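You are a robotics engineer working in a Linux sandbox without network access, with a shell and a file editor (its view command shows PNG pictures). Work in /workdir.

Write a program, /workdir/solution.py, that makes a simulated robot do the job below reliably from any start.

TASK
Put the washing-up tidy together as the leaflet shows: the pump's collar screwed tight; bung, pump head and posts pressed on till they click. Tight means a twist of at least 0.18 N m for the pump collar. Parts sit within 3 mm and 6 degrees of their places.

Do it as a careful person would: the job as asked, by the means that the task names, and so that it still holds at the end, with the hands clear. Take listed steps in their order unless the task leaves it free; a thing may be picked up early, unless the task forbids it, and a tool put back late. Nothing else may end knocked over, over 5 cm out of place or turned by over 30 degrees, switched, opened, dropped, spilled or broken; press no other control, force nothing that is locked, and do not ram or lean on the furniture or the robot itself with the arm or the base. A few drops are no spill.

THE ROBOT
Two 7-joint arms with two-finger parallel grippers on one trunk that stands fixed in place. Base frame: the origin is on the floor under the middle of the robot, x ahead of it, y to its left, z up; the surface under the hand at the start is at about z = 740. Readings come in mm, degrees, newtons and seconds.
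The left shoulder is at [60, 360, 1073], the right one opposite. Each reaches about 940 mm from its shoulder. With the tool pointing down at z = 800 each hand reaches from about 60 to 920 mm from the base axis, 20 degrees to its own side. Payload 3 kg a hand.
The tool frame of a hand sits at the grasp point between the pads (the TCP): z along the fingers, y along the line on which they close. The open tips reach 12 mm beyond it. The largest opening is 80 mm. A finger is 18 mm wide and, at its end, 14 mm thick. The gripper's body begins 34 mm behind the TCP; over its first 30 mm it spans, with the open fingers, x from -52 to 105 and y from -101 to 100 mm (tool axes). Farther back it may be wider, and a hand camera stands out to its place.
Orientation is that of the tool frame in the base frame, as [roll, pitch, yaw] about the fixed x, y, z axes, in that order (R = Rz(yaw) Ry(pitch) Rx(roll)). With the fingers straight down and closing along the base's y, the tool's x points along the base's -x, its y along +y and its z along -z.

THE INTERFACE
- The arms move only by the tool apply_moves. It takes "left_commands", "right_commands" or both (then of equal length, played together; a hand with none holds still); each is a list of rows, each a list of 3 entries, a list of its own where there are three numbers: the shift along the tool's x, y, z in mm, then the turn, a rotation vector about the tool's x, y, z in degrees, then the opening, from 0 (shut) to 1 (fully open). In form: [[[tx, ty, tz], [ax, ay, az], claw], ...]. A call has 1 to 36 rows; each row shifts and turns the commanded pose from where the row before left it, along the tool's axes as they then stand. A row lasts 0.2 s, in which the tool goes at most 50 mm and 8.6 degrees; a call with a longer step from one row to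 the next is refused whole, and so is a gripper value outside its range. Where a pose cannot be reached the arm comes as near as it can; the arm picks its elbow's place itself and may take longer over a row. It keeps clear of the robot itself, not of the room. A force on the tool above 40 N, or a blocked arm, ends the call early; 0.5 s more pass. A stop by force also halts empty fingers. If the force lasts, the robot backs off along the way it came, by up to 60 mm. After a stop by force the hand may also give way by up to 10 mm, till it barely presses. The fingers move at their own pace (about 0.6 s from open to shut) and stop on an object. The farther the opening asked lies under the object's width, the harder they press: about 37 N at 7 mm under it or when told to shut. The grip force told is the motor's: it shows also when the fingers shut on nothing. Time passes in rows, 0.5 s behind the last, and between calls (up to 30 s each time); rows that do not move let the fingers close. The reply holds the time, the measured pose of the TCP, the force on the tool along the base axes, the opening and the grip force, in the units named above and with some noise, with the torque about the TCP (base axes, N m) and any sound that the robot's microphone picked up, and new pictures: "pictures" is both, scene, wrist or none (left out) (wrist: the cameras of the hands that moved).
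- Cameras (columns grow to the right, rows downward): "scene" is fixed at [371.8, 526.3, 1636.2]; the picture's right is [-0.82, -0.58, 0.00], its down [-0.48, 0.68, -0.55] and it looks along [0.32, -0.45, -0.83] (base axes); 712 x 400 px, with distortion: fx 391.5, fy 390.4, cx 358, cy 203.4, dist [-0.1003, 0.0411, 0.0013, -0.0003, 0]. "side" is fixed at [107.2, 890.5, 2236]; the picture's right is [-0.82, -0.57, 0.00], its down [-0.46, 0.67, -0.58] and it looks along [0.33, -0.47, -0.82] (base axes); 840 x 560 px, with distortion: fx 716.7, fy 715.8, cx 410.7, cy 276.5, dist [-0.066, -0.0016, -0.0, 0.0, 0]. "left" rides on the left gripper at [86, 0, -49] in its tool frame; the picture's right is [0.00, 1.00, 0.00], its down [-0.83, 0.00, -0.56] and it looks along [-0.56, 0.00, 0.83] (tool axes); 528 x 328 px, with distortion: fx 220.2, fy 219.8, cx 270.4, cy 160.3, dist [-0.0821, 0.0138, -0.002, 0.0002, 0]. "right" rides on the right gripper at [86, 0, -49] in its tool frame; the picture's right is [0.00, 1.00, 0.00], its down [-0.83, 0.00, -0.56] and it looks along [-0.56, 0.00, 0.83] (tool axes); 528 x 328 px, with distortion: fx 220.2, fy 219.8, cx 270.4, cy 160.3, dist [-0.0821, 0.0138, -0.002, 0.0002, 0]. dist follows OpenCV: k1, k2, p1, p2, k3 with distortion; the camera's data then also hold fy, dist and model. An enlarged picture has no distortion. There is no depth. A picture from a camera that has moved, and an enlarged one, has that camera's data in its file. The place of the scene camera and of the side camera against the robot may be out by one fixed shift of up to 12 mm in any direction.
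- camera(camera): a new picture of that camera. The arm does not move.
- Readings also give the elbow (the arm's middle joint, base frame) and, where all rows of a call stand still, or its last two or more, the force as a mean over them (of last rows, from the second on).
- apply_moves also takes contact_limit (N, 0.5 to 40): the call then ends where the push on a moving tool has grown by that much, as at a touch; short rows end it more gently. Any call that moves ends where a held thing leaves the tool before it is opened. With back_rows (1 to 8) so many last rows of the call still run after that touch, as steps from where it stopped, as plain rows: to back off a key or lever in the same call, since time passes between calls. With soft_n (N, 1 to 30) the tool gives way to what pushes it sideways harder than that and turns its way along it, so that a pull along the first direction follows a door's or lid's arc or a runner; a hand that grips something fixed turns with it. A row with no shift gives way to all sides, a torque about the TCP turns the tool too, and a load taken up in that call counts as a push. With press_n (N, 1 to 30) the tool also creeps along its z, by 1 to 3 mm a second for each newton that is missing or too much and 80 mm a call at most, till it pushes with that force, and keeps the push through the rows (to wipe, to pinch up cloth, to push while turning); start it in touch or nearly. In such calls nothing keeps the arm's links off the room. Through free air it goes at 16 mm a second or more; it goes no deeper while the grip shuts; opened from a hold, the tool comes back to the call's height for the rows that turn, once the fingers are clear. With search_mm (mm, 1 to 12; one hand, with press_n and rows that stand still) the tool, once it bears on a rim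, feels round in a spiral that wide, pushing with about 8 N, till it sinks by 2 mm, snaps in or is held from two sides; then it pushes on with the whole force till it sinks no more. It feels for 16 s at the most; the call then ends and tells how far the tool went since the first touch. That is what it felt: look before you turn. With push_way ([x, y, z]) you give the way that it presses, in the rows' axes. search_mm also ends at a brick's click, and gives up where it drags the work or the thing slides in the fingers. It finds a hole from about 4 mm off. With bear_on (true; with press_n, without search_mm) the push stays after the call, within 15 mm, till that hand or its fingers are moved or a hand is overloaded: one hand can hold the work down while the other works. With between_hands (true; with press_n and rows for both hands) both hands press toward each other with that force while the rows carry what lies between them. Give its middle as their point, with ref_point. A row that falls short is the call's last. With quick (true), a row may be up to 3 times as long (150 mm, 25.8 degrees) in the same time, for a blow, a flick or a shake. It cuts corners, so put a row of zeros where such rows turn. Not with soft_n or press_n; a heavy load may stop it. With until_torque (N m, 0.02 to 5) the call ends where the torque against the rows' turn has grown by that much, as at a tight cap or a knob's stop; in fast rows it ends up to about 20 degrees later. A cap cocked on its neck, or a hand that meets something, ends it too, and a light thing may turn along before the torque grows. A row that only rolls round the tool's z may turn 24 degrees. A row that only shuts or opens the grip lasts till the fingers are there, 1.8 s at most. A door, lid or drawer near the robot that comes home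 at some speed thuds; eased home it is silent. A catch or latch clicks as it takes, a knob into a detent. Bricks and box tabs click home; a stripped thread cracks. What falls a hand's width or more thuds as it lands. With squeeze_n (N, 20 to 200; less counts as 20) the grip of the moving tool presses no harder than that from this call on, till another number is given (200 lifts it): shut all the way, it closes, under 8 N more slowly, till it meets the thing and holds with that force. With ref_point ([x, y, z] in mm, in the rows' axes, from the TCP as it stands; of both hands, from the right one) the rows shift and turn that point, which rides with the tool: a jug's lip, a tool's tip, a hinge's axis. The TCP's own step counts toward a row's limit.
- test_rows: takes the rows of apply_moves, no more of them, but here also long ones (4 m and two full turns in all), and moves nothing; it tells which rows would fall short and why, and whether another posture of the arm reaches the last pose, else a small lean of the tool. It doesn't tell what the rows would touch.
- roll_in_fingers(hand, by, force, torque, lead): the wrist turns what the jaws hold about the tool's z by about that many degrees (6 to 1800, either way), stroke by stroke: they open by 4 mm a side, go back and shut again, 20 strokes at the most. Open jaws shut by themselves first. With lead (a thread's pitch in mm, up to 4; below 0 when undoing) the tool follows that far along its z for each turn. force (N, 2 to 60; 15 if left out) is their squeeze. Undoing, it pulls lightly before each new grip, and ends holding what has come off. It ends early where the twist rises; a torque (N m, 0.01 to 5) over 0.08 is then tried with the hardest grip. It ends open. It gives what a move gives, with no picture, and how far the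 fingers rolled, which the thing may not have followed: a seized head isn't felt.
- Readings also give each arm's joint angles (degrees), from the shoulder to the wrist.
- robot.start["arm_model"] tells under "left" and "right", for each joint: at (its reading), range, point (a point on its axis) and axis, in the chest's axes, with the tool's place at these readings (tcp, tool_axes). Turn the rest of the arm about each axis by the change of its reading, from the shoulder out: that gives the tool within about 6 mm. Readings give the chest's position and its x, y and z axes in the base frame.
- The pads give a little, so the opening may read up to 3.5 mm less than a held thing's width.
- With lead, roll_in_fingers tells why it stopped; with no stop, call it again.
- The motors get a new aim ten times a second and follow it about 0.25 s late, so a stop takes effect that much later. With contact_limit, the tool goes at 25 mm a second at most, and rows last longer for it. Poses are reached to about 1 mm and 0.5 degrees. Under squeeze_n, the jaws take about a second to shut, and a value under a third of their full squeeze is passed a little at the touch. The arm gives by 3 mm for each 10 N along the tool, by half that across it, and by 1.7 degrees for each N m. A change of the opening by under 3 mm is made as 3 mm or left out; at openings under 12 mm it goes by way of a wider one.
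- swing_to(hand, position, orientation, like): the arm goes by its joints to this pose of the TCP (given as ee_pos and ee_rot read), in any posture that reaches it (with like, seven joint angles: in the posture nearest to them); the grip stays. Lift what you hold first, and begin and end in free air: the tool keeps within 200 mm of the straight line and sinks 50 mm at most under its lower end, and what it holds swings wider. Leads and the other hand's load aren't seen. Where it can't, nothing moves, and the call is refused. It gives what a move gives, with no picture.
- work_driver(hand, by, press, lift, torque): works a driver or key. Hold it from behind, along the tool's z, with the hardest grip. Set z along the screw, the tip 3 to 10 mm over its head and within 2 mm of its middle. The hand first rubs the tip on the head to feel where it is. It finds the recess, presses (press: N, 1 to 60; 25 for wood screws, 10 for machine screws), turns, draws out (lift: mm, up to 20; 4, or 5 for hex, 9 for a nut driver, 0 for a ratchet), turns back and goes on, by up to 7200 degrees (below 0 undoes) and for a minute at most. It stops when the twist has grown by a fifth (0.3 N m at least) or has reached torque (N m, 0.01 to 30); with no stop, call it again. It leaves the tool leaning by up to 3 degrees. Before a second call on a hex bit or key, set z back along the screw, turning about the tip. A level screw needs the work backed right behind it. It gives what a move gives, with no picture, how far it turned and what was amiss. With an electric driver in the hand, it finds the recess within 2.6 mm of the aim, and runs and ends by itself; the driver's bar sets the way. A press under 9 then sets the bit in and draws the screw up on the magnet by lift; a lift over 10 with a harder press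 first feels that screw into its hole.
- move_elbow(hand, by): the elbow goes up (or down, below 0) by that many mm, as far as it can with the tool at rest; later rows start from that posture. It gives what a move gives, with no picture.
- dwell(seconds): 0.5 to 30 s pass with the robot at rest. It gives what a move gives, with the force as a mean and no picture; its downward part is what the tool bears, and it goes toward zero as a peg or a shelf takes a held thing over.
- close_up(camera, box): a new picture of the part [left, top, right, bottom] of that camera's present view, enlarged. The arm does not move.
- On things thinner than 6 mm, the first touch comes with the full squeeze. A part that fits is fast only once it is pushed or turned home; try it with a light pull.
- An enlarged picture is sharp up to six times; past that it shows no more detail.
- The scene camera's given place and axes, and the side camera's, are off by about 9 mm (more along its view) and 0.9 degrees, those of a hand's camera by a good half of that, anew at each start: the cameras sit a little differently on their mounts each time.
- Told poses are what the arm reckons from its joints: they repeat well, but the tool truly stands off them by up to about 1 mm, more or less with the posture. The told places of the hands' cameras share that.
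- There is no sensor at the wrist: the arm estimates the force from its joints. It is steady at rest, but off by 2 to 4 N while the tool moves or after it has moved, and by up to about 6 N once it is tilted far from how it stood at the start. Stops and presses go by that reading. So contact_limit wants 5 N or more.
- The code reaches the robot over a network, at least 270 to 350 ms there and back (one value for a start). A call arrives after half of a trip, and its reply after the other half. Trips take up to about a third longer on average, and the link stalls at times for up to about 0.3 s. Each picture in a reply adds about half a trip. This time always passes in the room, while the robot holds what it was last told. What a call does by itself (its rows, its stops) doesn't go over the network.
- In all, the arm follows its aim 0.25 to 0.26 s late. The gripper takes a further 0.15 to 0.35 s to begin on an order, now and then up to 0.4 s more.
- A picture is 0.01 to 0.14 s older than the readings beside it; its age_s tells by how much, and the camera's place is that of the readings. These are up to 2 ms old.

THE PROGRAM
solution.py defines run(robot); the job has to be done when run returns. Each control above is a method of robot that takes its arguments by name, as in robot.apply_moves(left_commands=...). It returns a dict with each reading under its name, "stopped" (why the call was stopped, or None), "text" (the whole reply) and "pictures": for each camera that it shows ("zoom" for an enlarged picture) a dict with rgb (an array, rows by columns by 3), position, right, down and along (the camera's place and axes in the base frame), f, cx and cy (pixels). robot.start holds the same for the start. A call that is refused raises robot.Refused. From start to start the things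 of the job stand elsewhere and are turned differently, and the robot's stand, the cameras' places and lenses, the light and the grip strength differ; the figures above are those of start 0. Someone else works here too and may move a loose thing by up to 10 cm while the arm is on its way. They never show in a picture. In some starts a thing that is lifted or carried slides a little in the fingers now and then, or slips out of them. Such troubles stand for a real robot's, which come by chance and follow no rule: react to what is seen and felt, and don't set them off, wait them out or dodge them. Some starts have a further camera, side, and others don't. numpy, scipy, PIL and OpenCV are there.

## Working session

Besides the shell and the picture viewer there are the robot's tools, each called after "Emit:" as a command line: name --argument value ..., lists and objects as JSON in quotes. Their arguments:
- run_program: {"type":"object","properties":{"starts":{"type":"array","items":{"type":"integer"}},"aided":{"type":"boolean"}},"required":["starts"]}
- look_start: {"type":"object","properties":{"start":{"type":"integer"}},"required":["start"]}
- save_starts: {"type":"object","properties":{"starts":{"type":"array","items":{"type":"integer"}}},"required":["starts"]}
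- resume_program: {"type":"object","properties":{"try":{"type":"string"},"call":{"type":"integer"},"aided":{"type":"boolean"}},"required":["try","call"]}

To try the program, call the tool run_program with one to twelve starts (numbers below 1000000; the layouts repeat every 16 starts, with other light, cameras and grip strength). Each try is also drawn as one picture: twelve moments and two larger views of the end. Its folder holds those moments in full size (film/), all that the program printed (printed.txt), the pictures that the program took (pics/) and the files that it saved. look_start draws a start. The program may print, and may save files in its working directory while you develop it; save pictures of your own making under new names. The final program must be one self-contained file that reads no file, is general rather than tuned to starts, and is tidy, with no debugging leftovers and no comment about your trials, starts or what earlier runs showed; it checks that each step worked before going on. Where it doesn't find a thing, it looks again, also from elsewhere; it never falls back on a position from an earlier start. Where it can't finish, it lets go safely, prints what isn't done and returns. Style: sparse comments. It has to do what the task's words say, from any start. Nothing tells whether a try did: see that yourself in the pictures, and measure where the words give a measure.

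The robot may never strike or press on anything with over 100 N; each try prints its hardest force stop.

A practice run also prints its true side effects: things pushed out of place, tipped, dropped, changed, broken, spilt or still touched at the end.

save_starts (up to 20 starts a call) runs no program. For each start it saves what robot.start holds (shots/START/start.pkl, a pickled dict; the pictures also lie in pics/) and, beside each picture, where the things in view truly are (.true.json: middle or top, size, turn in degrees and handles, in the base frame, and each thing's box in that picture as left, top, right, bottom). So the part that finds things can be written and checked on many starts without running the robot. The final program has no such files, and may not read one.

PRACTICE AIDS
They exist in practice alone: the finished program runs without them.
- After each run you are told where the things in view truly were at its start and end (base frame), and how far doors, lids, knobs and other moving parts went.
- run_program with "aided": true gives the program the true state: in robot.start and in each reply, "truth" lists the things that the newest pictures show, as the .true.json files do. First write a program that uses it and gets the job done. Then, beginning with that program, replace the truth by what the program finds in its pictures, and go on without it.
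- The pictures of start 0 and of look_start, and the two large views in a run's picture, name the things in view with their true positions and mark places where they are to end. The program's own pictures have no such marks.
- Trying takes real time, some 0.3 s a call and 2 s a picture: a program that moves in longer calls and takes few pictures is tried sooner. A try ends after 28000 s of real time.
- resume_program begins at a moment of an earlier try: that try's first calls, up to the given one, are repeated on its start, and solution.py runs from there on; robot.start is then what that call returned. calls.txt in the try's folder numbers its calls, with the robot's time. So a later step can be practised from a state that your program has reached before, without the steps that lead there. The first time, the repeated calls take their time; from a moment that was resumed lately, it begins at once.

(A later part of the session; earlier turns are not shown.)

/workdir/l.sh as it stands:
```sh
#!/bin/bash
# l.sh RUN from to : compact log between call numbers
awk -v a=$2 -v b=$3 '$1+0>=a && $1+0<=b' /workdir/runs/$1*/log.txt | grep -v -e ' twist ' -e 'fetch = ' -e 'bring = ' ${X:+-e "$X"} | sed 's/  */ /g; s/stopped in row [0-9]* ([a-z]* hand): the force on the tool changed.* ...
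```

```bash
cd /workdir; cat src/b_models.py src/d_find.py
```

```text
# ---------------------------------------------------------------- the kit and the hand

def walls(x, y, thick, z, frame=np.eye(4)):
    return ([Box((-x, x), (s * (y - thick), s * y), z, frame=frame) for s in (1, -1)]
            + [Box((s * (x - thick), s * x), (-y, y), z, frame=frame) for s in (1, -1)])


def socket(x, y, top, mouth):
    return Lathe([(8.85, FLOOR), (8.85, top), (mouth, top), (4.3, top - 1.3), (4.3, FLOOR)], shift(x, y))


def channel(x, side):
    at = shift(x, ROW)
    cheeks = [Box((s * 2.55, s * 5.25), (side * 25.1, side * 34.3), (FLOOR, 36.6), frame=at) for s in (1, -1)]
    return cheeks + [Box((-5.25, 5.25), (side * 31.7, side * 34.3), (FLOOR, 36.6), frame=at)]


def tray(x, y, *fixtures):
    return Shape(Box((-x, x), (-y, y), (0, 5)), *walls(x, y, 3, (4, 8.5)), *fixtures)


FLOOR, ROW, WELL, SLOT, RING, BOSS = 13.0, -12.0, -88.0, 25.0, 88.0, (105.0, 42.0)

BASE = Shape(
    Box((-127, 127), (-58.6, 58.6), (0, FLOOR), 1.5), *walls(128.95, 58.95, 2.7, (FLOOR - 1, 18)),
    *walls(31.45, 31.45, 2.7, (FLOOR, 34.4), shift(WELL, ROW)),
    *[solid for x in (-SLOT, SLOT) for side in (1, -1) for solid in channel(x, side)],
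    socket(-BOSS[0], BOSS[1], 26.5, 4.6), socket(*BOSS, 26.5, 4.6), socket(0, ROW, 20.7, 5.3),
    Lathe([(29.9, FLOOR), (29.9, 23.9), (26.65, 23.9), (26.65, FLOOR)], shift(RING, ROW)))
FLASK = Shape(
    Box((-28.1, 28.1), (-28.1, 28.1), (0, 83), 5.8), Lathe([(13.8, 83), (13.8, 95.8), (8.7, 95.8), (8.7, 83)]),
    *[Box((-18, 18), (28.05, 28.15), (35.5, 65.6), frame=turn("z", a)) for a in (0, 90, 180, 270)])
BUNG = Shape(Lathe([(0, 0), (3, 0), (4, 1), (4, 7), (9, 7), (9, 10), (7, 10), (7, 24.6), (6, 25.9), (0, 25.9)]))
TUBE = Shape(Lathe([(0, 0), (2.9, 0), (2.9, 45.5), (7.8, 53), (7.8, 82), (13.55, 82), (13.55, 85.1), (7.5, 85.1),
                    (7.5, 105), (6.45, 106), (4, 106), (4, 118.7), (2.8, 120), (0, 120)]))
COLLAR = Shape(Lathe([(14.5, 15), (14.5, 0), (18, 0), (18, 16.9), (17, 18), (8.1, 18), (8.1, 15), (14.5, 15)]))
HEAD = Shape(
    Lathe([(0, 13), (4.3, 13), (4.3, 0), (8.7, 0), (8.7, 16.3), (12.9, 16.3), (12.9, 26), (10.9, 28), (0, 28)]),
    rod(3.4, 10, 29.3, shift(z=22) @ turn("x", 90)), rod(3.4, 1, 9.5, shift(0, -29.3, 22) @ turn("x", 128)))
CUP = Shape(Lathe([(0, 0), (26, 0), (26, 77.7), (23, 77.7), (23, 3), (0, 3)]))
DIVIDER = Shape(Box((-6, 6), (-31, 31), (52, 64), 4), Box((-1.9, 1.9), (-31.1, 31.1), (0, 53)))
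POST = Shape(Lathe([(0, 0), (2.5, 0), (4, 1.5), (4, 12), (6.45, 12), (6.45, 148.4), (4, 148.4), (4, 161.3), (2.3, 163),
                    (0, 163)]))
BAR = Shape(Box((-118, 118), (-9, 9), (0, 12)),
            *[Lathe([(4.8, 12.02), (4.8, -0.02)], shift(s * BOSS[0])) for s in (1, -1)])
# Where the trays' holders keep the parts that cannot stand alone.
HOLDERS = {"pump tray": {"tube": [shift(50, 76, 9)]},
           "rail tray": {"post": [shift(x, 95, 5) for x in (30, 85)], "divider": [shift(x, -15, 5) for x in (-40, 40)],
                         "bar": [shift(0, -100, 12)]}}
PUMP_TRAY = tray(105, 115, Lathe([(12.4, 5), (12.4, 91), (8.5, 91), (8.5, 5)], shift(50, 76)),
                 Lathe([(7.5, 5), (7.5, 13), (4.5, 13), (4.5, 5)], shift(69, -28)), rod(3.8, 5, 15, shift(5, -38)))
RAIL_TRAY = tray(127.5, 125, *[rod(8.5, 5, 19, shift(x, 95)) for x in (30, 85)],
                 *[Box((x - 5.5, x + 5.5), (y - 5, y + 5), (5, 17)) for x in (-40, 40) for y in (-45, 15)],
                 *[Box((x - 4, x + 4), (-115, -85), (5, 12)) for x in (-62, 62)])
LEAFLET = Shape(Box((-210, 210), (0, 3), (0, 297), frame=shift(0, -96, 1) @ turn("x", -27)))
WALL = Shape(Box((-900, 900), (98, 99), (0, 400)))

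DOWN = turn("y", 180)
MOUNT = shift(86, 0, -49) @ turn("y", -34.2) @ turn("z", 90)
PALM = Shape(Box((-23, 23), (-103, 103), (-112, -34), 5), Box((-53, -22), (-16, 16), (-84, -42)),
             Box((75, 114), (-16, 16), (-89, -47)), Box((20, 80), (-9, 9), (-104, -68)),
             rod(46, -260, -105), Box((-22, 22), (-92, 92), (-170, -112)))
FOREARM = Shape(rod(72, -72, 260))


@functools.lru_cache(None)
def fingers(opening):
    y = opening / 2
    return Shape(*[Box((-half, half), (s * (y + inner), s * (y + outer)), z) for s in (1, -1)
                   for half, inner, outer, z in ((9.3, 0, 14.5, (-9, 12.3)), (10, 9, 20, (-17, -8)),
                                                 (10.5, 13, 25, (-26, -16)), (11, 10, 28, (-36, -25)))])


def reach_past(pitch):
    """How far the fingertips reach past the TCP along a line at this angle to the fingers."""
    return 12.3 * abs(np.cos(np.radians(pitch))) + 9.3 * abs(np.sin(np.radians(pitch)))


def holds(width, height, pitches, sink=99, at=np.eye(4), cost=0.0):
    """Tool poses that close along y on the z axis at a height, with the fingertips at most sink past that axis."""
    found = []
    for pitch in {sign * p for p in pitches for sign in (1, -1)}:
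        back = max(0, reach_past(90 - pitch) - sink) * np.sign(pitch)
        found.append((at @ shift(-back, 0, height) @ turn("y", -pitch) @ DOWN, width, cost))
    return found


def resting(shape, R):
    """A shape's pose when it lies turned by R with its middle over the origin."""
    x, y, _ = apply(R, shape.middle)
    return shift(-x, -y, -apply(R, shape.corners)[:, 2].min()) @ R


def pinches(shape, R, yaws=range(0, 360, 15), tips=2.2, cost=1):
    """Holds from every side on a small thing that lies turned by R."""
    found, rest = [], resting(shape, R)
    for yaw, pitch in itertools.product(yaws, (0, 22, -22, 42)):
        across = apply(turn("z", -yaw) @ rest, shape.corners)[:, 1]
        at = turn("z", yaw) @ shift(0, (across.max() + across.min()) / 2, tips + reach_past(pitch))
        askew = abs(np.sin(np.radians(2 * yaw)))
        found.append((inv(rest) @ at @ turn("y", pitch) @ DOWN, np.ptp(across), cost + askew))
    return found


class Kind:
    """A sort of thing: how it looks, which turns leave it the same, how it may lie and where it can be held.

    One that stands can be set down upright; one that is let go tipped falls onto its side."""

    def __init__(self, name, shape, colour, vivid, fold, lies=(), grips=(), guesses=4, stands=True, tipped=()):
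        self.name, self.shape, self.colour, self.vivid, self.fold = name, shape, colour, vivid, fold
        self.twins = np.array([turn("z", 360 * k / fold) for k in range(fold)])
        self.rests = [resting(shape, R) for R in (np.eye(4), *lies)]
        self.laid, self.tipped = self.rests[0 if stands else 1:], [resting(shape, R) for R in tipped]
        self.grips, self.guesses = grips, guesses
        self.thinnest = min((width for _, width, _ in grips), default=0)

    def yaws(self, rest):
        span = 360 / self.fold if abs(self.rests[rest][2, 2]) > 0.99 else 360
        radius = np.hypot(*apply(self.rests[rest], self.shape.corners)[:, :2].T).max()
        return spread(np.radians(span) * max(radius, 22), 11) * span

    def at_rest(self, T):
        return any(abs(angle(T[:3, 2], UP) - angle(rest[:3, 2], UP)) < 1.5 for rest in self.rests)

    def nearest(self, goal, T):
        """The goal, turned about its z as near to T as the symmetry allows."""
        yaw = heading((inv(goal) @ T)[:, 0])
        return goal @ turn("z", yaw if self.fold == ROUND else yaw - wrap(yaw, 360 / self.fold))


ROUND = 24
ON_SIDE, OVER, ACROSS = turn("x", 90), turn("x", 180), turn("z", 90)
ASIDE = [turn("y", s * 80) @ turn("z", s * 20) for s in (1, -1)]
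STEEP, SLANT, LYING = (0, 10, 20, 30), (45,), (70, 90, 110)
KINDS = {kind.name: kind for kind in (
    Kind("base", BASE, "green", 1.0, 1, grips=[
        *[grip for yaw in (0, 180) for x in (-SLOT, SLOT)
          for grip in holds(68.6, 33, (0,), at=shift(x, ROW) @ turn("z", yaw))
          + holds(68.6, 35, (10, 20), at=shift(x, ROW) @ turn("z", yaw))],
        *[grip for yaw in (0, 180) for grip in holds(63, 33, (0, 15), at=shift(WELL, ROW) @ turn("z", yaw), cost=4)]]),
    Kind("leaflet", LEAFLET, "white", 1.0, 1),
    Kind("pump tray", PUMP_TRAY, "tan", 0.4, 1, guesses=3),
    Kind("rail tray", RAIL_TRAY, "tan", 0.4, 1, guesses=3),
    Kind("flask", FLASK, "amber", 1.0, 4, [ON_SIDE],
         holds(56, 72, STEEP) + holds(56, 68, (40, 50), 5) + holds(56, 72, (45, 55), 0, cost=3)
         + holds(56, 45, LYING, cost=1) + holds(56, 20, LYING, cost=4) + holds(56, 70, LYING, cost=4)
         + [grip for yaw in range(0, 90, 10) for pitch in (25, 40, 50, 60)
            for grip in holds(27.6, 85.5 + reach_past(pitch), (pitch,), at=turn("z", yaw), cost=3)]),
    Kind("cup", CUP, "white", 0.6, ROUND, [ON_SIDE, OVER],
         holds(52, 62, STEEP + SLANT + (60,)) + holds(52, 13, (120, 135, 160, 180))
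         + [grip for z in (15, 39, 63) for grip in holds(52, z, LYING, cost=abs(z - 39) / 10)]),
    Kind("divider", DIVIDER, "white", 0.6, 2, [turn("y", 86)],
         [grip for y in (0, -18, 18) for grip in holds(11.5, 59, STEEP + SLANT, at=shift(y=y) @ ACROSS, cost=abs(y) / 9)]
         + holds(62, 55, STEEP, cost=1) + holds(62, 56, (39, 58), 4.5, cost=3)
         + holds(62, 52, (66, 86, 106), 4.2, cost=3) + pinches(DIVIDER, turn("y", 86), (90, 270), 1.1, 8), stands=False),
    Kind("tube", TUBE, "white", 0.6, ROUND, [turn("x", 83)],
         holds(14.6, 100, (0, 10)) + holds(14.6, 102, (20, 30)) + holds(14.6, 102, (36, 45, 56, 83), 12)
         + holds(15.6, 66, (63, 83, 103), 9) + holds(5.8, 30, (83,), 5, cost=5), stands=False),
    Kind("collar", COLLAR, "gold", 1.0, ROUND, [ON_SIDE, OVER],
         holds(36, 18.5, STEEP) + holds(36, 13, SLANT + (60,), cost=2) + holds(36, 17.5, SLANT) + holds(36, 9, LYING)
         + holds(36, 1, (131, 160, 180)) + pinches(COLLAR, ON_SIDE, (0, 180), 9), tipped=[turn("x", 106)]),
    Kind("head", HEAD, "black", 1.0, 1, [OVER, *ASIDE],
         [grip for yaw in (-30, -15, 0, 15, 30) for side in (90, 270)
          for grip in holds(26, 23, STEEP + SLANT, at=turn("z", side + yaw), cost=abs(yaw) / 20)]
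         + [grip for yaw in (-20, 0, 20, 160, 180, 200) for grip in holds(17.4, 3, (50, 60, 80, 128), 7.5, turn("z", yaw), 2)]
         + [grip for yaw in range(0, 360, 30) for grip in holds(17.4, 3, (180,), at=turn("z", yaw), cost=2)]
         + [grip for R in ASIDE for grip in pinches(HEAD, R, (90, 270), cost=5)],
         tipped=[turn("y", 104), turn("y", -104)]),
    Kind("bung", BUNG, "red", 1.0, ROUND, [turn("x", 96.5), OVER],
         holds(14, 24, (0, 10)) + holds(14, 26, (20, 30)) + holds(14, 24.5, (48,), 5.5)
         + holds(18, 5, (135, 180), 7, cost=3) + pinches(BUNG, turn("x", 96.5)),
         guesses=6, stands=False, tipped=[turn("x", 118)]),
    Kind("post", POST, "steel", 0.2, ROUND, [ON_SIDE],
         holds(13, 139, STEEP) + holds(13, 135, SLANT + (62,), 5)
         + [grip for z in range(32, 140, 25) for grip in holds(13, z, LYING, 5, cost=abs(z - 82) / 8)],
         guesses=10, stands=False),
    Kind("bar", BAR, "bamboo", 0.3, 2, [ON_SIDE],
         [grip for x in (-42, -60, -80, 0, 40, 80) for z in (9, 13.7, 16.5)
          for grip in holds(18, z, (0, 10, 20, 35), at=shift(x), cost=abs(x + 42) / 10 + z / 8)]
         + [grip for side in (90, -90) for grip in holds(12, 0, (0,), at=shift(z=6) @ turn("x", side) @ shift(z=5))],
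         guesses=10))}
TRAYS, PARTS = list(KINDS.values())[2:4], list(KINDS.values())[4:]


# ---------------------------------------------------------------- finding things without a guess

def learn_wood(views):
    """Sets a camera's table tone to the commonest woody one on the table's plane."""
    grid, tones = np.mgrid[380:860:6, -480:480:6, TABLE:TABLE + 1].reshape(3, -1).T, []
    for view in views:
        uv = view.project(grid)
        u, v = uv[view.inside(uv)].astype(int).T
        tones.append(tone(view.image[v, u]))
    tones = np.vstack(tones)
    wood = np.array([0.28, 0.44])
    for width in (2, 1.5, 1, 1, 1, 1):
        near = (np.abs(tones[:, :2] - wood) < width * np.array([0.05, 0.08])).all(1)
        wood = np.median(tones[near, :2], axis=0)
    views[0].lens.wood = np.float32([*wood, np.median(tones[near, 2])])


class Scan:
    """The evidence of several views, gathered in level layers over a patch of the table."""
    CELL, LAYER, BORDER = 3.0, 10.0, 85

    def __init__(self, views, low, high, clutter=()):
        self.views, self.low = views, np.array(low, float)
        self.size = ((np.array(high) - low) / self.CELL).astype(int)
        self.evidence = functools.lru_cache(5)(lambda cue: [view.evidence(cue, clutter) for view in views])
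        self.layers = {}

    def layer(self, cue, level):
        if (cue, level) not in self.layers:
            self.layers[cue, level] = self.gather(cue, level)
        return self.layers[cue, level]

    def gather(self, cue, level):
        total = 0
        for view, evidence in zip(self.views, self.evidence(cue)):
            lens = np.array([[view.f, 0, view.centre[0]], [0, view.f, view.centre[1]], [0, 0, 1]])
            plane = (inv(view.camera) @ shift(*self.low, TABLE + level * self.LAYER))[:3, [1, 0, 3]]
            total += cv2.warpPerspective(evidence, lens @ plane * [self.CELL, self.CELL, 1], self.size[::-1],
                                         flags=cv2.INTER_LINEAR | cv2.WARP_INVERSE_MAP)
        total = np.pad(total, self.BORDER)
        return total if cue == "seen" else total / np.maximum(self.layer("seen", level), 1.3)

    @staticmethod
    @functools.lru_cache(None)
    def template(kind, rest):
        """Sample points of a resting thing: on its edges, with their tangents, and in and around its body."""
        T, rng = kind.rests[rest], np.random.default_rng(0)
        eyes = apply(inv(T), [(0, 0, 900), (-400, 0, 700), (200, 350, 700), (200, -350, 700)])
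        points, tangents = map(np.vstack, zip(*[kind.shape.edges(eye, 2.0) for eye in eyes]))
        some = rng.choice(len(points), 110)
        skin = kind.shape.skin(max(2, kind.shape.reach // 20))
        skin = skin[~kind.shape.hides(eyes[0], skin, 4)]
        around = skin[rng.choice(len(skin), 3000)] + unit(rng.normal(size=(3000, 3)) * [1, 1, 0]) @ T[:3, :3] * 11
        around = around[kind.shape.distance(around) > 6][:40]
        return (apply(T, points[some]), tangents[some] @ T[:3, :3].T,
                apply(T, skin[rng.choice(len(skin), 40)]), apply(T, around))

    def score(self, kind, rest, yaw):
        points, tangents, body, around = self.template(kind, rest)
        twice, upright = 2 * (np.arctan2(tangents[:, 1], tangents[:, 0]) + np.radians(yaw)), abs(tangents[:, 2]) > 0.8
        total = np.zeros(self.size, np.float32)
        for cue, at, weights in (("cos", points, np.cos(twice) * ~upright), ("sin", points, np.sin(twice) * ~upright),
                                 ("upright", points, upright * 1.0), (kind.colour, body, np.full(len(body), kind.vivid)),
                                 (kind.colour, around, np.full(len(around), -kind.vivid))):
            cells = apply(turn("z", yaw), at + 3 * UP) / [self.CELL, self.CELL, self.LAYER]
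            for (i, j, level), weight in zip(np.round(cells).astype(int) + [self.BORDER, self.BORDER, 0], weights):
                if abs(weight) > 0.15:
                    patch = self.layer(cue, level)[i:i + self.size[0], j:j + self.size[1]]
                    cv2.scaleAdd(patch, weight / len(at), total, total)
        return total

    def guesses(self, kind, rests):
        """Likely poses of a kind of thing, the best first."""
        found, kept = [], []
        for rest in rests:
            for yaw in kind.yaws(rest):
                score = self.score(kind, rest, yaw)
                peaks = np.argwhere(score == cv2.dilate(score, np.ones((7, 7))))
                found += [(score[i, j], rest, yaw, self.low + self.CELL * np.array([i, j]))
                          for i, j in peaks[np.argsort(-score[tuple(peaks.T)])[:40]]]
        for _, rest, yaw, place in sorted(found, key=lambda guess: -guess[0]):
            if not any(rest == r and abs(wrap(yaw - y)) < 35 and np.linalg.norm(place - p) < 0.25 * kind.shape.reach
                       for r, y, p in kept):
                kept.append((rest, yaw, place))
                yield shift(*place, TABLE + 3) @ turn("z", yaw) @ kind.rests[rest]

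    def places(self, cells):
        return self.low + self.CELL * (np.array(cells) - self.BORDER)

    def table(self):
        """The lines that bound the table, as rows of an outward normal and an offset."""
        wood = cv2.morphologyEx(np.uint8(self.layer("wood", 0) > 0.35), cv2.MORPH_OPEN, np.ones((9, 9)))
        return ConvexHull(self.places(np.argwhere(wood))).equations

    def leaflet(self):
        """The leaflet faces the robot: a band of paper with bare table before it and at both its ends."""
        paper, wood = self.layer("white", 0), self.layer("wood", 0)
        ends = cv2.blur(wood, (12, 8))
        bare = np.roll(cv2.blur(wood, (136, 6)), 4, 0) + 0.4 * sum(np.roll(ends, (-4, s), (0, 1)) for s in (78, -78))
        score = np.roll(cv2.blur(paper, (136, 12)), -7, 0) * bare
        return shift(*self.places(np.unravel_index(score.argmax(), score.shape)) + [96, 0], TABLE) @ turn("z", -90)


def showing(views, shape, T, most=5):
    """The views that show most of a thing."""
    points = apply(T, shape.corners)[::1 + len(shape.corners) // 40]
    shown = []
    for view in views:
        uv = view.project(points)
        u, v = uv[view.inside(uv)].astype(int).T
        size = view.f / np.linalg.norm(points.mean(0) - view.camera[:3, 3])
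        shown.append(view.unscreened[v, u].sum() / len(points) * size ** 0.5)
    return [views[i] for i in np.argsort(shown)[::-1][:most] if shown[i] > 0.25 * max(shown)]


def likeness(views, kind, T, others, riders=()):
    """The shares of a thing's edges, with those of what rides on it, and of its colour that the views bear out."""
    whole = kind.shape.carrying(riders)
    matches = np.array([view.match(whole, T, others, 2 * (len(views) > 1)) for view in views]).reshape(-1, 2)
    others = [*others, *((shape, T @ local) for shape, local in riders)]
    skin, tints = apply(T, kind.shape.skin(max(2, kind.shape.reach // 8))), []
    for view in views:
        uv = view.project(skin)
        shown = np.flatnonzero(view.inside(uv))
        u, v = np.round(uv[shown[~view.hidden(skin[shown], others)]]).astype(int).T
        tints.extend(tinted(tone(view.image[v, u]) - view.lens.wood, kind.colour))
    return matches[:, 0] @ matches[:, 1] / (matches[:, 1].sum() + 5), sum(tints) / (len(tints) + 5)


class Thing:
    """A thing on the table, or one that is fitted and so moves with the base."""

    def __init__(self, kind, T):
        self.kind, self.local, self.base = kind, T, None

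    @property
    def pose(self):
        return self.local if self.base is None else self.base.pose @ self.local

    @pose.setter
    def pose(self, T):
        self.local = T if self.base is None else inv(self.base.pose) @ T

    def attach(self, base):
        T, self.base = self.pose, base
        self.pose = T

    @property
    def middle(self):
        return apply(self.pose, self.kind.shape.middle)


class Bench:
    """What is known to be on the table."""

    def __init__(self):
        self.things, self.sides = [], None

    @property
    def level(self):
        """The table's height; until the table has been surveyed, one that is over any part."""
        return TABLE + 175 * (self.sides is None)

    def named(self, *names):
        return [thing for thing in self.things if thing.kind.name in names]

    def solids(self, but=None):
        return [(thing.kind.shape, thing.pose) for thing in self.things
                if but is None or but not in (thing, thing.base)]

    def riders(self, base):
        return [(thing.kind.shape, thing.local) for thing in self.things if base and thing.base is base]

    def holders(self, kind):
        return [tray.pose @ T for tray in self.named(*HOLDERS) for T in HOLDERS[tray.kind.name].get(kind.name, [])]

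    def clutter(self):
        """The leaflet and the rims and fixtures of the trays, whose edges can be taken for a part's."""
        return [apply(thing.pose, hull) for thing in self.named("leaflet", "pump tray", "rail tray", "base")
                for hull in thing.kind.shape.hulls[thing.kind.name != "leaflet":]]

    def cloud(self, but=None):
        points = [apply(T, shape.skin(10 if shape is LEAFLET else 4)) for shape, T in self.solids(but)]
        points += [apply(leaflet.pose, WALL.skin(20)) for leaflet in self.named("leaflet")]
        points = np.vstack(points + [np.zeros((0, 3))])
        return points[points[:, 2] > TABLE + 3]

    def ground(self, points, inset=0.0, but=None):
        """The height of the table, a tray's floor or the base's floor under the points."""
        height = np.full(np.shape(points)[:-1], self.level)
        for thing in self.named("pump tray", "rail tray", "base"):
            half = thing.kind.shape.solids[0].half
            within = (np.abs(apply(inv(thing.pose), points)[..., :2]) < half[:2] - inset).all(-1)
            height = np.where(within & (thing is not but), np.maximum(height, TABLE + 2 * half[2]), height)
        return height

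    def margin(self, points):
        """How far points lie inside the table's edges."""
        return -(points[..., :2] @ self.sides[:, :2].T + self.sides[:, 2]).max(-1)

    def vacant(self, kind, T, but):
        """Whether a thing could be there: on the table, not on the leaflet, and not where another part stands."""
        skin, middle = apply(T, kind.shape.skin(max(4, kind.shape.reach // 8))), apply(T, kind.shape.middle)
        if self.sides is not None and self.margin(middle) < 5:
            return False
        for thing in self.things:
            if thing.kind.name == "leaflet":
                x, y, _ = apply(inv(thing.pose), middle)
                if y > 98 or (abs(x) < 215 and y > -115):
                    return False
            elif (thing is not but and thing.kind not in TRAYS and kind not in TRAYS
                  and np.linalg.norm(thing.middle - middle) < thing.kind.shape.reach + kind.shape.reach
                  and (thing.kind.shape.distance(apply(inv(thing.pose), skin)) < 2).mean() > 0.45):
                return False
        return True

    def refit(self, views, kind, T, reach, but=None, settle=False):
        """Fits a thing about a guess; returns the pose and the shares of edges and colour that are borne out.

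        With settle, its height is unknown at first, and it is then put on what lies under it."""
        others, riders, upright = self.solids(but), self.riders(but), abs(T[2, 2]) > 0.9
        shape, slab = kind.shape.carrying(riders), kind in TRAYS or kind.name == "base"
        rise, lean = (0.3, 0.2) if kind.at_rest(T) else (2, 6)
        if settle:
            rise, lean = 7, 5 if kind.name == "bar" or not upright else lean
        yaw = 0.1 if kind.fold == ROUND and upright else min(20, 60 * reach / kind.shape.reach)
        T = fit(views, shape, T, [reach, reach, rise, lean, lean, yaw], others)
        corners = apply(T, kind.shape.corners)
        above = (corners[:, 2] - (TABLE if slab else self.ground(corners, 4))).min()
        holding = [H for H in self.holders(kind) if gap(H, T)[0] < 12 and T[2, 2] > 0.98]
        above = T[2, 3] - holding[0][2, 3] if holding else above
        if settle and (above < 2.5 or slab or holding):
            T = shift(z=-above) @ T
            T = polish(views, shape, T, shift(*apply(T, shape.middle)), T, np.array([2, 2, 0.01, 0.01, 0.01, 2]), others)
        if slab:
            T = flat(T)
        elif kind.fold == ROUND and not upright:
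            T = T @ turn("z", heading(T[:3, :3].T @ np.cross(UP, T[:3, 2])))
        return T, *likeness(views, kind, T, others, riders)

    def search(self, scan, kind, rests, but=None):
        """The worth and the pose of the guess that the scan's views bear out best; the pose may be None."""
        def tried(T, reach):
            T, edges, colour = self.refit(showing(scan.views, kind.shape, T), kind, T, reach, but, settle=True)
            return (edges + 0.5 * min(colour, 0.6)) * (colour > 0.25 and self.vacant(kind, T, but)), edges, T

        slab = kind in TRAYS or kind.name == "base"
        guesses = (T if slab else shift(z=self.ground(apply(T, kind.shape.middle)) - TABLE - 3) @ T
                   for T in scan.guesses(kind, rests))
        guesses = itertools.chain(self.holders(kind) if 0 in rests else [], guesses)
        guesses = (T for T in guesses if self.vacant(kind, T, but) and showing(scan.views, kind.shape, T))
        found = [tried(T, 10) for T in itertools.islice(guesses, kind.guesses * len(rests))]
        found += [tried(T, 6) for _, _, T in sorted(found, key=lambda one: -one[0])[:3]]
        least = 0.3 if kind in TRAYS or self.sides is None else 0.48
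        return max([(worth, T) for worth, edges, T in found if worth and edges > least],
                   key=lambda one: one[0], default=(0, None))
```

```bash
cd /workdir; cat runs/025_start27/printed.txt | cut -c1-160 | uniq -c | head -70; X='~ apply' ./l.sh 025_start27 60 300 150 | head -120
```

```text
      1 Trying again: the bung slipped out of the fingers
      1 Trying again: the base is not where it was
      1 Trying again: it found no way there; nothing moved
      1 Trying again: the base is not where it was
      1 Trying again: it found no way there; nothing moved
      1 Trying again: the base is not where it was
      1 Trying again: it found no way there; nothing moved
      1 Trying again: the base is not where it was
      1 Trying again: the bung is not seen in its place
      1 Trying again: the base is not where it was
      1 Trying again: the flask slipped out of the fingers
      1 Trying again: the base is not where it was
      2 Trying again: the flask cannot be put down as it is held
      1 Trying again: the tube slipped out of the fingers
      1 Trying again: the collar slipped out of the fingers
      1 Trying again: the head slipped out of the fingers
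      1 Trying again: the tube is not where it was
      2 Trying again: the head cannot be put down as it is held
      1 Trying again: the divider slipped out of the fingers
      7 Trying again: the divider was not where it had been seen
      1 Trying again: the divider slipped out of the fingers
      1 Trying again: the cup slipped out of the fingers
      2 Trying again: the post slipped out of the fingers
      6 Trying again: the base is not where it was
      1 Trying again: the hand missed the post
      3 Trying again: the left arm fell short of its aim
      1 Trying again: the bar slipped out of the fingers
      1 Trying again: the bar does not go into its place
      1 Not done: bung, post.
63 114 refit base 0.77/0.83 moved [ 0.8 0.1 0. 0. 0. -0. ]
63 114 sight = True base<684.9 154.3 740.0 t0.0 y146.5> truth-est [ 0.1 -0.3 -0.5] tilt 0 dyaw 0.5 
72 130 pick = None w 69.1 j [ 18 50 1 83 -4 57 -13] 
72 130 set_down left (<490.0 100.0 740.0 t0.0 y-90.0>)
72 130 bring left (<490.0 100.0 740.0 t0.0 y-90.0>) 24
76 139 inspect = v32 base<489.8 100.1 763.7 t0.2 y-90.3> held [ 0.4 -0.1 -0.3 -0. 0.1 0.1] m 0.76 truth-est [ 0.2 1. -0.2] tilt 0 dyaw 0.3 
81 148 refit base 0.72/0.79 moved [-0.6 0.4 0.4 0. -0. -0.2]
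81 148 sight = True base<489.9 100.2 740.0 t0.0 y-90.1> truth-est [ 0.1 0.8 -0.5] tilt 0 dyaw 0.1 
81 148 recalibrate
81 148 calibrate <489.9 100.2 740.0 t0.0 y-90.1> (175 300) 5
119 202 calibrate = <490.4 101.0 740.0 t0.0 y-90.1> [4s]
119 202 recalibrate = None [-1.2, 1.22, -2.72, 0.45, -0.01, -0.05] [4.39, 5.54, 4.97, -0.36, 0.32, -0.11]truth-est [-0.4 -0. -0.5] tilt 0 dyaw 0.1 [4s
119 202 fit_part 0
119 202 fetch bung
119 202 fitting = (Move(12.5 left w20 <802.1 445.0 762.1 t22.1 y-105.9> -> <638.6 138.9 750.1 t83.5 y150.0>) False) [8s]
119 202 pick bung<802.5 457.8 755.1 t83.6 y-0.9> Move(12.5 left w20 <802.1 445.0 762.1 t22.1 y-105.9> -> <638.6 138.9 750.1 t83.5 y150.0>)
124 222 refit bung 0.74/0.81 moved [-1.7 -0.1 -1.1 0. 0.8 -0.1]
124 222 sight = True bung<800.8 458.9 755.1 t83.6 y-0.0> truth-est [ 0.2 -0. 0.4] tilt 96 dyaw 0.0 
133 237 pick = None w 15.7 j [ -1 67 -19 55 39 73 48] 
133 237 set_down left (<638.6 138.9 750.1 t83.5 y150.0>)
133 237 bring left (<638.6 138.9 750.1 t83.5 y150.0>) 24
137 249 inspect = v47 bung<639.1 138.0 773.6 t83.7 y150.3> held [-0. 0. 0. 0. 0. 0.] m 0.20 truth-est [-0.5 -0.2 1.8] tilt 95 dyaw -3.3 
142 258 refit bung 0.80/0.84 moved [ 2.6 -0.1 -0.4 -0. -14.8 1.6]
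142 258 sight = True bung<636.4 139.3 750.1 t83.6 y135.1> truth-est [-0.5 0.6 -0.6] tilt 96 dyaw -6.1 
142 258 fit_part = False [9s]
142 258 fit_part 0
142 258 fetch bung
142 258 fitting = (Move(9.8 left w14 <654.3 157.3 757.1 t48.4 y-134.9> -> <478.4 101.0 753.5 t10.0 y-89.8>) True) 
142 258 pick bung<636.4 139.3 750.1 t83.6 y135.1> Move(9.8 left w14 <654.3 157.3 757.1 t48.4 y-134.9> -> <478.4 101.0 753.5 t10.0 y-89.8>)
146 269 refit bung 0.75/0.89 moved [ 0.2 0. 0.1 -0. -0.3 0. ]
146 269 sight = True bung<636.3 139.5 750.1 t83.6 y134.8> truth-est [-0.4 0.4 -0.6] tilt 96 dyaw -5.8 
155 284 pick = None w 12.4 j [14 57 -8 77 43 85 32] 
155 284 insert left bung
155 284 bring left (<478.4 101.0 753.5 t10.0 y-90.1> <478.4 101.0 753.5 t10.0 y-75.1> <478.4 101.0 753.5 t10.0 y-60.1> <478.4 101.0 753.5 t10.0 y-45.1
157 291 DROPPED bung <534.4 119.4 823.1 t39.8 y84.6>
157 291 TROUBLE the bung slipped out of the fingers
157 291 seek bung<521.3 123.5 799.6 t36.1 y-19.6>
163 301 search = (0.85 <550.0 107.2 763.1 t83.3 y-108.9>) bung [2s]
163 301 fit_part 0
163 301 fetch bung
163 301 fitting = (Move(5.5 right w27 <537.0 111.2 767.5 t0.2 y-78.9> -> <483.9 -261.4 750.1 t83.5 y120.0>) False) [8s]
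163 301 pick bung<550.0 107.2 763.1 t83.3 y-108.9> Move(5.5 right w27 <537.0 111.2 767.5 t0.2 y-78.9> -> <483.9 -261.4 750.1 t83.5 y120.0>)
168 321 refit bung 0.75/0.81 moved [-0.3 0. 0.2 0. -1.1 0.1]
168 321 sight = True bung<549.9 107.5 763.1 t83.3 y-110.0> truth-est [-0.8 -0.9 0.4] tilt 97 dyaw -4.0 
177 336 pick = None w 25.0 j [ 11 53 39 95 -43 47 -31] 
177 336 set_down right (<483.9 -261.4 750.1 t83.5 y120.0>)
177 336 bring right (<483.9 -261.4 750.1 t83.5 y120.0>) 24
180 344 inspect = v53 bung<485.4 -261.7 777.1 t83.2 y118.4> held [-0.7 -0.2 0.2 0.3 0.2 0. ] m 0.73 truth-est [-0.5 0.2 0.4] tilt 97 dyaw -1.4 
185 353 refit bung 0.81/0.89 moved [ 2.6 -0.8 -0.9 -0.1 -0.7 -15. ]
185 353 sight = True bung<482.2 -259.7 750.0 t83.3 y119.6> truth-est [-0.4 -0.7 -0.5] tilt 96 dyaw 6.4 
185 353 fit_part = False [9s]
185 353 fit_part 0
185 353 fetch bung
185 353 fitting = (Move(9.6 right w14 <504.4 -247.1 757.0 t48.7 y-150.4> -> <478.4 101.0 753.5 t10.0 y-90.3>) True) 
185 353 pick bung<482.2 -259.7 750.0 t83.3 y119.6> Move(9.6 right w14 <504.4 -247.1 757.0 t48.7 y-150.4> -> <478.4 101.0 753.5 t10.0 y-90.3>)
188 359 refit bung 0.78/0.88 moved [-0.3 -0. -0.1 -0. -0. 0. ]
188 359 sight = True bung<482.3 -259.9 750.0 t83.3 y119.5> truth-est [-0.5 -0.4 -0.5] tilt 96 dyaw 6.5 
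197 374 pick = None w 12.4 j [ -9 47 30 104 -26 87 7] 
197 374 insert right bung
197 374 bring right (<478.4 101.0 753.5 t10.0 y-90.1> <478.4 101.0 753.5 t10.0 y-75.1> <478.4 101.0 753.5 t10.0 y-60.1> <478.4 101.0 753.5 t10.0 y-45.
201 385 inspect = v56 bung<478.8 101.0 772.4 t10.0 y-90.5> held [ 0.1 -0.2 -1.1 0. -0.1 -0. ] m 0.65 truth-est [ 0.4 -0.6 -0.2] tilt 10 dyaw -3.5 
201 385 refit base 0.31/0.70 moved [7.2 7.2 0. 0. 0. 1.7]
201 385 sight = False base<490.4 101.0 740.0 t0.0 y-90.1> truth-est [14.6 -8. -0.5] tilt 0 dyaw 7.1 
201 385 TROUBLE the base is not where it was
201 385 seek base<490.4 101.0 740.0 t0.0 y-90.1>
203 394 fit_part 0
203 394 insert right bung
203 394 bring right (<478.4 101.0 753.5 t10.0 y-90.1> <478.4 101.0 753.5 t10.0 y-75.1> <478.4 101.0 753.5 t10.0 y-60.1> <478.4 101.0 753.5 t10.0 y-45.
206 402 inspect = v57 bung<478.3 100.6 772.4 t10.2 y-104.6> held [ 0. -0.3 -1. -0. -0.1 -0. ] m 0.62 truth-est [-0. -0.6 -0.1] tilt 9 dyaw -3.4 
206 402 refit base 0.37/0.65 moved [ 2.4 5.9 0. 0. 0. -0.3]
206 402 sight = False base<490.4 101.0 740.0 t0.0 y-90.1> truth-est [14.6 -8. -0.5] tilt 0 dyaw 7.1 
206 402 TROUBLE the base is not where it was
206 402 seek base<490.4 101.0 740.0 t0.0 y-90.1>
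208 411 fit_part 0
208 411 insert right bung
208 411 bring right (<478.4 101.0 753.5 t10.0 y-90.1> <478.4 101.0 753.5 t10.0 y-75.1> <478.4 101.0 753.5 t10.0 y-60.1> <478.4 101.0 753.5 t10.0 y-45.
211 420 inspect = v58 bung<479.9 100.4 772.1 t9.9 y-105.2> held [-0. -0.4 -1.1 -0. -0.1 -0. ] m 0.63 truth-est [ 0.3 -0.5 0.2] tilt 9 dyaw -3.8 
211 420 refit base 0.33/0.65 moved [5.3 3.8 0. 0. 0. 0.1]
211 420 sight = False base<490.4 101.0 740.0 t0.0 y-90.1> truth-est [14.6 -8. -0.5] tilt 0 dyaw 7.1 
211 420 TROUBLE the base is not where it was
211 420 seek base<490.4 101.0 740.0 t0.0 y-90.1>
213 428 fit_part 0
213 428 fetch bung
213 428 set_down right (<480.0 -107.1 750.1 t83.5 y0.0> <473.6 -108.9 750.1 t83.5 y30.0> <468.9 -113.6 750.1 t83.5 y60.0> <467.1 -120.0 750.1 t83.5 y9
213 428 bring right (<480.0 -107.1 750.1 t83.5 y0.0> <473.6 -108.9 750.1 t83.5 y30.0> <468.9 -113.6 750.1 t83.5 y60.0> <467.1 -120.0 750.1 t83.5 y90.0
216 434 inspect = v59 bung<470.4 -114.0 773.2 t83.5 y59.8> held [ 0.1 -0.4 -1.2 -0. -0.2 -0. ] m 0.59 truth-est [ 0.5 -0.5 0.3] tilt 96 dyaw -6.8 
221 442 refit bung 0.72/0.84 moved [ 0.3 0.1 0.6 -0. -1.8 0.2]
221 442 sight = True bung<470.7 -114.0 750.1 t83.5 y58.0> truth-est [ 0.4 -0.2 -0.6] tilt 96 dyaw 6.0 
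221 442 fitting = (Move(9.4 right w14 <492.3 -127.4 757.1 t48.5 y148.0> -> <478.4 101.0 753.5 t10.0 y-90.3>) True) 
221 442 pick bung<470.7 -114.0 750.1 t83.5 y58.0> Move(9.4 right w14 <492.3 -127.4 757.1 t48.5 y148.0> -> <478.4 101.0 753.5 t10.0 y-90.3>)
224 453 swing [-134.6, 39.4, 127.7, 135.9, -32.1, 73.3, 10.2] [-6.1, -22.4, -9.3, 137.4, -4.0, 65.0, -12.9]
224 453 ~ swing [ 469.9 -480.1 1100.2] F [0.2, -1.6, -0.9] T 0.31 w 26.5 
227 457 refit bung 0.78/0.86 moved [ 0.2 0. 0.3 -0. 0. -0. ]
227 457 sight = True bung<471.1 -113.9 750.1 t83.5 y58.1> truth-est [ 0. -0.3 -0.6] tilt 96 dyaw 5.9 
236 472 pick = None w 12.8 j [ 9 38 8 113 32 68 26] 
236 472 insert right bung
236 472 bring right (<478.4 101.0 753.5 t10.0 y-90.1> <478.4 101.0 753.5 t10.0 y-75.1> <478.4 101.0 753.5 t10.0 y-60.1> <478.4 101.0 753.5 t10.0 y-45.
240 484 inspect = v62 bung<477.7 101.9 772.6 t10.3 y-90.3> held [-0. -0.2 -0.6 -0. 0. 0. ] m 0.61 truth-est [ 0.6 -0.5 0.6] tilt 10 dyaw -0.7 
240 484 refit base 0.32/0.67 moved [ 6.6 4.5 0. 0. 0. -0. ]
240 484 sight = False base<490.4 101.0 740.0 t0.0 y-90.1> truth-est [14.6 -8. -0.5] tilt 0 dyaw 7.1 
240 484 TROUBLE the base is not where it was
240 484 seek base<490.4 101.0 740.0 t0.0 y-90.1>
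248 502 search = (1.03 <505.0 92.9 740.0 t0.0 y-83.4>) base [2s]
248 502 fit_part 0
248 502 insert right bung
248 502 bring right (<493.1 91.5 753.5 t10.0 y-83.4> <493.1 91.5 753.5 t10.0 y-68.4> <493.1 91.5 753.5 t10.0 y-53.4> <493.1 91.5 753.5 t10.0 y-38.4>) 
253 517 inspect = v65 bung<493.8 92.1 773.3 t10.2 y-98.0> held [-0.2 -0.4 -0.5 -0.1 0. 0. ] m 0.77 truth-est [ 0.4 -0.8 -0. ] tilt 10 dyaw -1.0 
253 517 refit base 0.73/0.72 moved [-1.3 -0.7 0. 0. 0. -0.2]
253 517 sight = True base<504.2 94.1 740.0 t0.0 y-83.6> truth-est [ 0.8 -1.1 -0.5] tilt 0 dyaw 0.6 
260 526 press right 8.38 28
262 532 press = True 
262 532 insert = False 
264 536 secure 0
264 536 poke_home bung<492.3 92.8 753.5 t0.0 y-83.6>
267 544 press right 8 33
268 548 press = False 
270 552 poke_home = False 
279 567 height = None bung<492.3 92.8 753.5 t0.0 y-83.6> m 0.22 truth-est [-3.3 -0.8 0.5] tilt 0 dyaw -1.4 
279 567 TROUBLE the bung is not seen in its place
279 567 seek base<504.2 94.1 740.0 t0.0 y-83.6>
```

```bash
cd /workdir; ./l.sh 025_start27 168 180 190; echo ...; ./l.sh 025_start27 253 345 170 | grep -v -e 'set_down' -e 'bring'
```

```text
168 321 refit bung 0.75/0.81 moved [-0.3 0. 0.2 0. -1.1 0.1]
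168 321 sight = True bung<549.9 107.5 763.1 t83.3 y-110.0> truth-est [-0.8 -0.9 0.4] tilt 97 dyaw -4.0 
170 326 ~ apply 9 [537.3 112. 796. ] F [-2.2, 0.2, -0.6] T 0.19 w 41.0 
175 333 ~ apply 9 [536.8 111.2 767.4] F [-0.6, -1.5, 0.7] T 0.29 w 41.0 
177 336 pick = None w 25.0 j [ 11 53 39 95 -43 47 -31] 
177 336 set_down right (<483.9 -261.4 750.1 t83.5 y120.0>)
177 336 bring right (<483.9 -261.4 750.1 t83.5 y120.0>) 24
180 344 inspect = v53 bung<485.4 -261.7 777.1 t83.2 y118.4> held [-0.7 -0.2 0.2 0.3 0.2 0. ] m 0.73 truth-est [-0.5 0.2 0.4] tilt 97 dyaw -1.4 
...
253 517 inspect = v65 bung<493.8 92.1 773.3 t10.2 y-98.0> held [-0.2 -0.4 -0.5 -0.1 0. 0. ] m 0.77 truth-est [ 0.4 -0.8 -0. ] tilt 10 dyaw -1.0 
253 517 refit base 0.73/0.72 moved [-1.3 -0.7 0. 0. 0. -0.2]
253 517 sight = True base<504.2 94.1 740.0 t0.0 y-83.6> truth-est [ 0.8 -1.1 -0.5] tilt 0 dyaw 0.6 
255 520 ~ apply 8 [498.9 90.8 789.7] F [-1.2, -0.7, 2.3] T 0.31 w 13.1 
260 526 ~ apply 11 [497.4 90.8 785.1] F [0.2, 0.6, 1.2] T 0.22 w 13.1 TOUCH
260 526 press right 8.38 28
261 530 ~ apply 28 [501.5 90.6 780.1] F [0.9, -3.2, 25.5] T 0.3 w 13.3 snap 
262 532 press = True 
262 532 insert = False 
264 536 secure 0
264 536 poke_home bung<492.3 92.8 753.5 t0.0 y-83.6>
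267 544 ~ apply 7 [493.1 93.3 792.5] F [-1.1, -1.0, 1.8] T 0.34 w 0.0 TOUCH
267 544 press right 8 33
268 548 ~ apply 33 [493.1 93.7 792.5] F [-1.2, -0.9, 3.7] T 0.2 w 0.0 TOUCH
268 548 press = False 
270 552 poke_home = False 
279 567 height = None bung<492.3 92.8 753.5 t0.0 y-83.6> m 0.22 truth-est [-3.3 -0.8 0.5] tilt 0 dyaw -1.4 
279 567 TROUBLE the bung is not seen in its place
279 567 seek base<504.2 94.1 740.0 t0.0 y-83.6>
285 576 search = (1.04 <501.0 92.7 740.0 t0.0 y-83.5>) base [2s]
285 576 seek bung<492.3 92.8 753.5 t0.0 y-83.6>
291 589 search = (1.02 <489.5 92.3 753.0 t0.0 y7.5>) bung 
291 589 fit_part 0
291 589 fetch bung
291 589 fitting = (Move(0.3 right w14 <489.5 92.3 777.0 t0.0 y-157.5> -> <489.1 91.3 753.5 t0.0 y6.5>) True) 
291 589 pick bung<489.5 92.3 753.0 t0.0 y7.5> Move(0.3 right w14 <489.5 92.3 777.0 t0.0 y-157.5> -> <489.1 91.3 753.5 t0.0 y6.5>)
296 600 refit bung 0.71/0.92 moved [ 0.7 0.3 0. -0. 0. 0. ]
296 600 sight = True bung<490.1 92.7 753.0 t0.0 y7.5> truth-est [-1.1 -0.7 1. ] tilt 0 dyaw -2.5 
298 605 ~ apply 9 [491.2 92.6 804.6] F [0.0, -0.5, 0.5] T 0.37 w 28.4 
303 611 ~ apply 9 [489.9 93. 777.9] F [-0.7, -0.4, 1.1] T 0.28 w 28.4 
305 615 pick = None w 13.3 j [ 41 36 6 110 -5 34 27] 
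305 615 insert right bung
308 620 inspect = v74 bung<490.4 91.8 773.2 t0.2 y81.2> held [ 0. -0.2 0.3 -0. 0. -0. ] m 0.54 truth-est [-0.3 -1.8 0.9] tilt 1 dyaw -2.2 
308 620 refit base 0.09/0.48 moved [3.6 1.2 0. 0. 0. 0.7]
308 620 sight = False base<501.0 92.7 740.0 t0.0 y-83.5> truth-est [-8. 8.3 14.5] tilt 15 dyaw 74.5 
308 620 TROUBLE the base is not where it was
308 620 GAVE UP 0
308 620 seek base<501.0 92.7 740.0 t0.0 y-83.5>
316 637 search = (0 None) base [2s]
316 637 survey
```

```bash
cd /workdir; cat debug.py
```

```text
# ---- development hooks
import pickle, time, traceback
np.set_printoptions(suppress=True, precision=1, linewidth=220)
LOG = open("log.txt", "w", buffering=1)
NM={'tidy base':'base','square soap flask':'flask','pump tube':'tube','sponge divider':'divider','brush holder':'cup','bamboo bar':'bar','pump collar':'collar','pump head':'head','drain bung':'bung','rail post':'post','pump insert':'pump tray','rail insert':'rail tray','tidy leaflet':'leaflet'}
D = dict(n=0, depth=0, truth=[], clock=0, views=0, job=None)
def log(*a): print("%4d %4.0f %s" % (D["n"], D["clock"], "  " * D["depth"]) + " ".join(str(x) for x in a), file=LOG)
def show(x):
    if isinstance(x, np.ndarray) and x.shape == (4, 4): return "<%.1f %.1f %.1f t%.1f y%.1f>" % (*x[:3, 3], min(angle(x[:3, 2], UP), angle(x[:3, 2], -UP)), heading(x[:, 0]))
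    if isinstance(x, Thing): return x.kind.name + show(x.pose)
    if isinstance(x, (Arm, Kind, Seat)): return x.name
    if isinstance(x, Move): return "Move(%.1f %s w%.0f %s -> %s)" % (x.cost, x.arm.name, x.width, show(x.take), show(x.put))
    if isinstance(x, View): return "v%d" % x.n
    if isinstance(x, (float, np.floating)): return "%.2f" % x
    if isinstance(x, (tuple, list)): return "(" + " ".join(show(y) for y in x[:4]) + ")"
    if isinstance(x, np.ndarray): return str(x) if x.size < 7 else "arr"
    return str(x) if isinstance(x, (int, str, bool, np.bool_, type(None))) else "."
def err(kind, T):
    m = apply(T, kind.shape.middle); c = [np.array(t["centre"]) - m for t in D["truth"] if NM.get(t["name"]) == kind.name]
    ts = [t for t in D["truth"] if NM.get(t["name"]) == kind.name]
    if not c: return ""
    k = int(np.argmin(np.linalg.norm(c, axis=1)))
    return "truth-est %s tilt %s dyaw %.1f" % (c[k], ts[k]["tilt"], wrap(ts[k]["yaw"] - heading(T[:, 0]), 360 / kind.fold))
class Spy:
    def __init__(s, robot): s.r, s.start, s.Refused = robot, robot.start, robot.Refused
    def __getattr__(s, name):
        def call(**kw):
            r = getattr(s.r, name)(**kw); D["n"] += 1; D["clock"] = r.get("clock", D["clock"])
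            if r.get("truth"): D["truth"] = r["truth"]
            h = "left" if "left_commands" in kw or kw.get("hand") == "left" else "right"
            if name == "swing_to": log("swing", D.get("j" + h), r[h + "_joint angles"])
            if "left_elbow" in r:
                for a in ("left", "right"): D["j" + a] = r[a + "_joint angles"]
            if name == "test_rows":
                if "every row" not in r["text"]: log("test_rows", r["text"][:300].replace("\n", " "))
            elif name == "apply_moves" and D.get("screw") and r[h + "_gripper_force"] > 5: log("twist", r[h + "_wrist_torque"][2], r[h + "_ee_rot"][2], r[h + "_force"])
            elif name != "close_up" and (r.get("stopped") or r.get("heard") or "contact_limit" in kw or name != "apply_moves"):
                log("~", name[:5], kw.get("contact_limit", ""), np.array(r[h + "_ee_pos"]), "F", r[h + "_force"], "T", r[h + "_wrist_torque"][2], "w", r[h + "_grip_width"], r.get("heard") or "", r.get("fingers rolled") or "", (r.get("stopped") or "")[:70])
            return r
        return call
def trace(cls, name, after=None, enter=True):
    f = getattr(cls, name)
    def g(self, *a, **k):
        t0 = time.process_time()
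        if name in ("screw", "height"): D["screw"] = name == "screw"
        if enter: log(name, *[show(x) for x in a])
        D["depth"] += 1
        try: r = f(self, *a, **k)
        finally: D["depth"] -= 1
        dt = time.process_time() - t0
        if r is not None or after or not enter: log(name, "=", show(r), after(self, r, *a) if after else "", "[%.0fs]" % dt if dt > 2 else "")
        return r
    setattr(cls, name, g)
def draw(view, items, tag):
    im = cv2.resize(view.rgb[:, :, ::-1], None, fx=1.5, fy=1.5, interpolation=cv2.INTER_CUBIC)
    for sh, T in items:
        _, uv, _ = view.outline(sh, T, [i for i in items if i[1] is not T], 700)
        for u in np.round((uv + .5) * 1.5 - .5).astype(int): im[u[1], u[0]] = (255, 0, 255)
    im = im[::-1, ::-1].copy(); cv2.putText(im, "v%d %s" % (view.n, tag), (3, 14), 0, .5, (0, 255, 255), 1)
    cv2.imwrite("v%03d.png" % view.n, im)
_vinit = View.__init__
def vinit(self, picture, lens, screens):
    _vinit(self, picture, lens, screens); D["views"] += 1; self.n = D["views"]; D["view"] = self
    job = D["job"]; arm = [a for a in job.arms if a.lens is lens][0]
    pickle.dump(dict(jpg=cv2.imencode(".png", self.rgb)[1], pic={k: v for k, v in picture.items() if k != "rgb"}, hand=arm.name, offset=lens.offset, wood=lens.wood, at=arm.at, width=arm.width,
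                     load=arm.load and arm.load.kind.name, held=arm.held, things=[(t.kind.name, t.pose) for t in job.bench.things], truth=D["truth"]), VIEWS); VIEWS.flush()
VIEWS = open("views.pkl", "wb")
View.__init__ = vinit
def after_sight(job, r, view, thing, *a): draw(view, job.bench.solids(), "sight " + thing.kind.name); return show(thing) + " " + err(thing.kind, thing.pose)
def after_inspect(job, r, arm, *a):
    draw(r, job.bench.solids(), "held")
    return "%s held %s m %.2f %s" % (show(arm.load), unstep(inv(D["held"]) @ arm.held), r.match(arm.load.kind.shape, arm.load.pose, job.bench.solids(arm.load))[0], err(arm.load.kind, arm.load.pose))
def after_height(job, r, index): thing = job.fitted[index]; draw(D["view"], job.bench.solids(), "height"); return show(thing) + " m %.2f " % D["view"].match(thing.kind.shape, thing.pose, job.bench.solids(thing))[0] + err(thing.kind, thing.pose)
def after_pick(job, r, thing, move): D["held"] = move.arm.held; return "w %.1f j %s" % (move.arm.width, np.round(move.arm.joints).astype(int))
def after_survey(job, r):
    return "\n" + "\n".join("            " + show(t) for t in job.bench.things) + "\n            " + " ".join(str(a.lens.offset) for a in job.arms)
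trace(Job, "sight", after_sight, False); trace(Job, "inspect", after_inspect, False); trace(Job, "height", after_height, False); trace(Job, "pick", after_pick); trace(Job, "survey", after_survey)
for n in "fetch seek set_down insert press poke_home screw fit_part centre_base calibrate bring secure".split(): trace(Job, n)
trace(Job, "recalibrate", lambda job, r: " ".join(str(np.round(a.lens.offset, 2).tolist()) for a in job.arms) + err(job.base.kind, job.base.pose))
trace(Planner, "fitting", None, False); trace(Bench, "search", lambda b, r, scan, kind, *a: kind.name, False)
_refit = Bench.refit
def refit(self, views, kind, T, reach, but=None, **k):
    r = _refit(self, views, kind, T, reach, but, **k)
    if not k: log("refit", kind.name, "%.2f/%.2f" % r[1:], "moved", unstep(inv(T) @ r[0]))
    return r
Bench.refit = refit
_tinit = Trouble.__init__
def tinit(self, text): Exception.__init__(self, text); log("TROUBLE", text)
Trouble.__init__ = tinit
def run(robot):
    D["job"] = job = Job(Spy(robot))
    try: job.run()
    except Exception: log(traceback.format_exc()); raise
    finally: log("cpu %.0f" % time.process_time())
```

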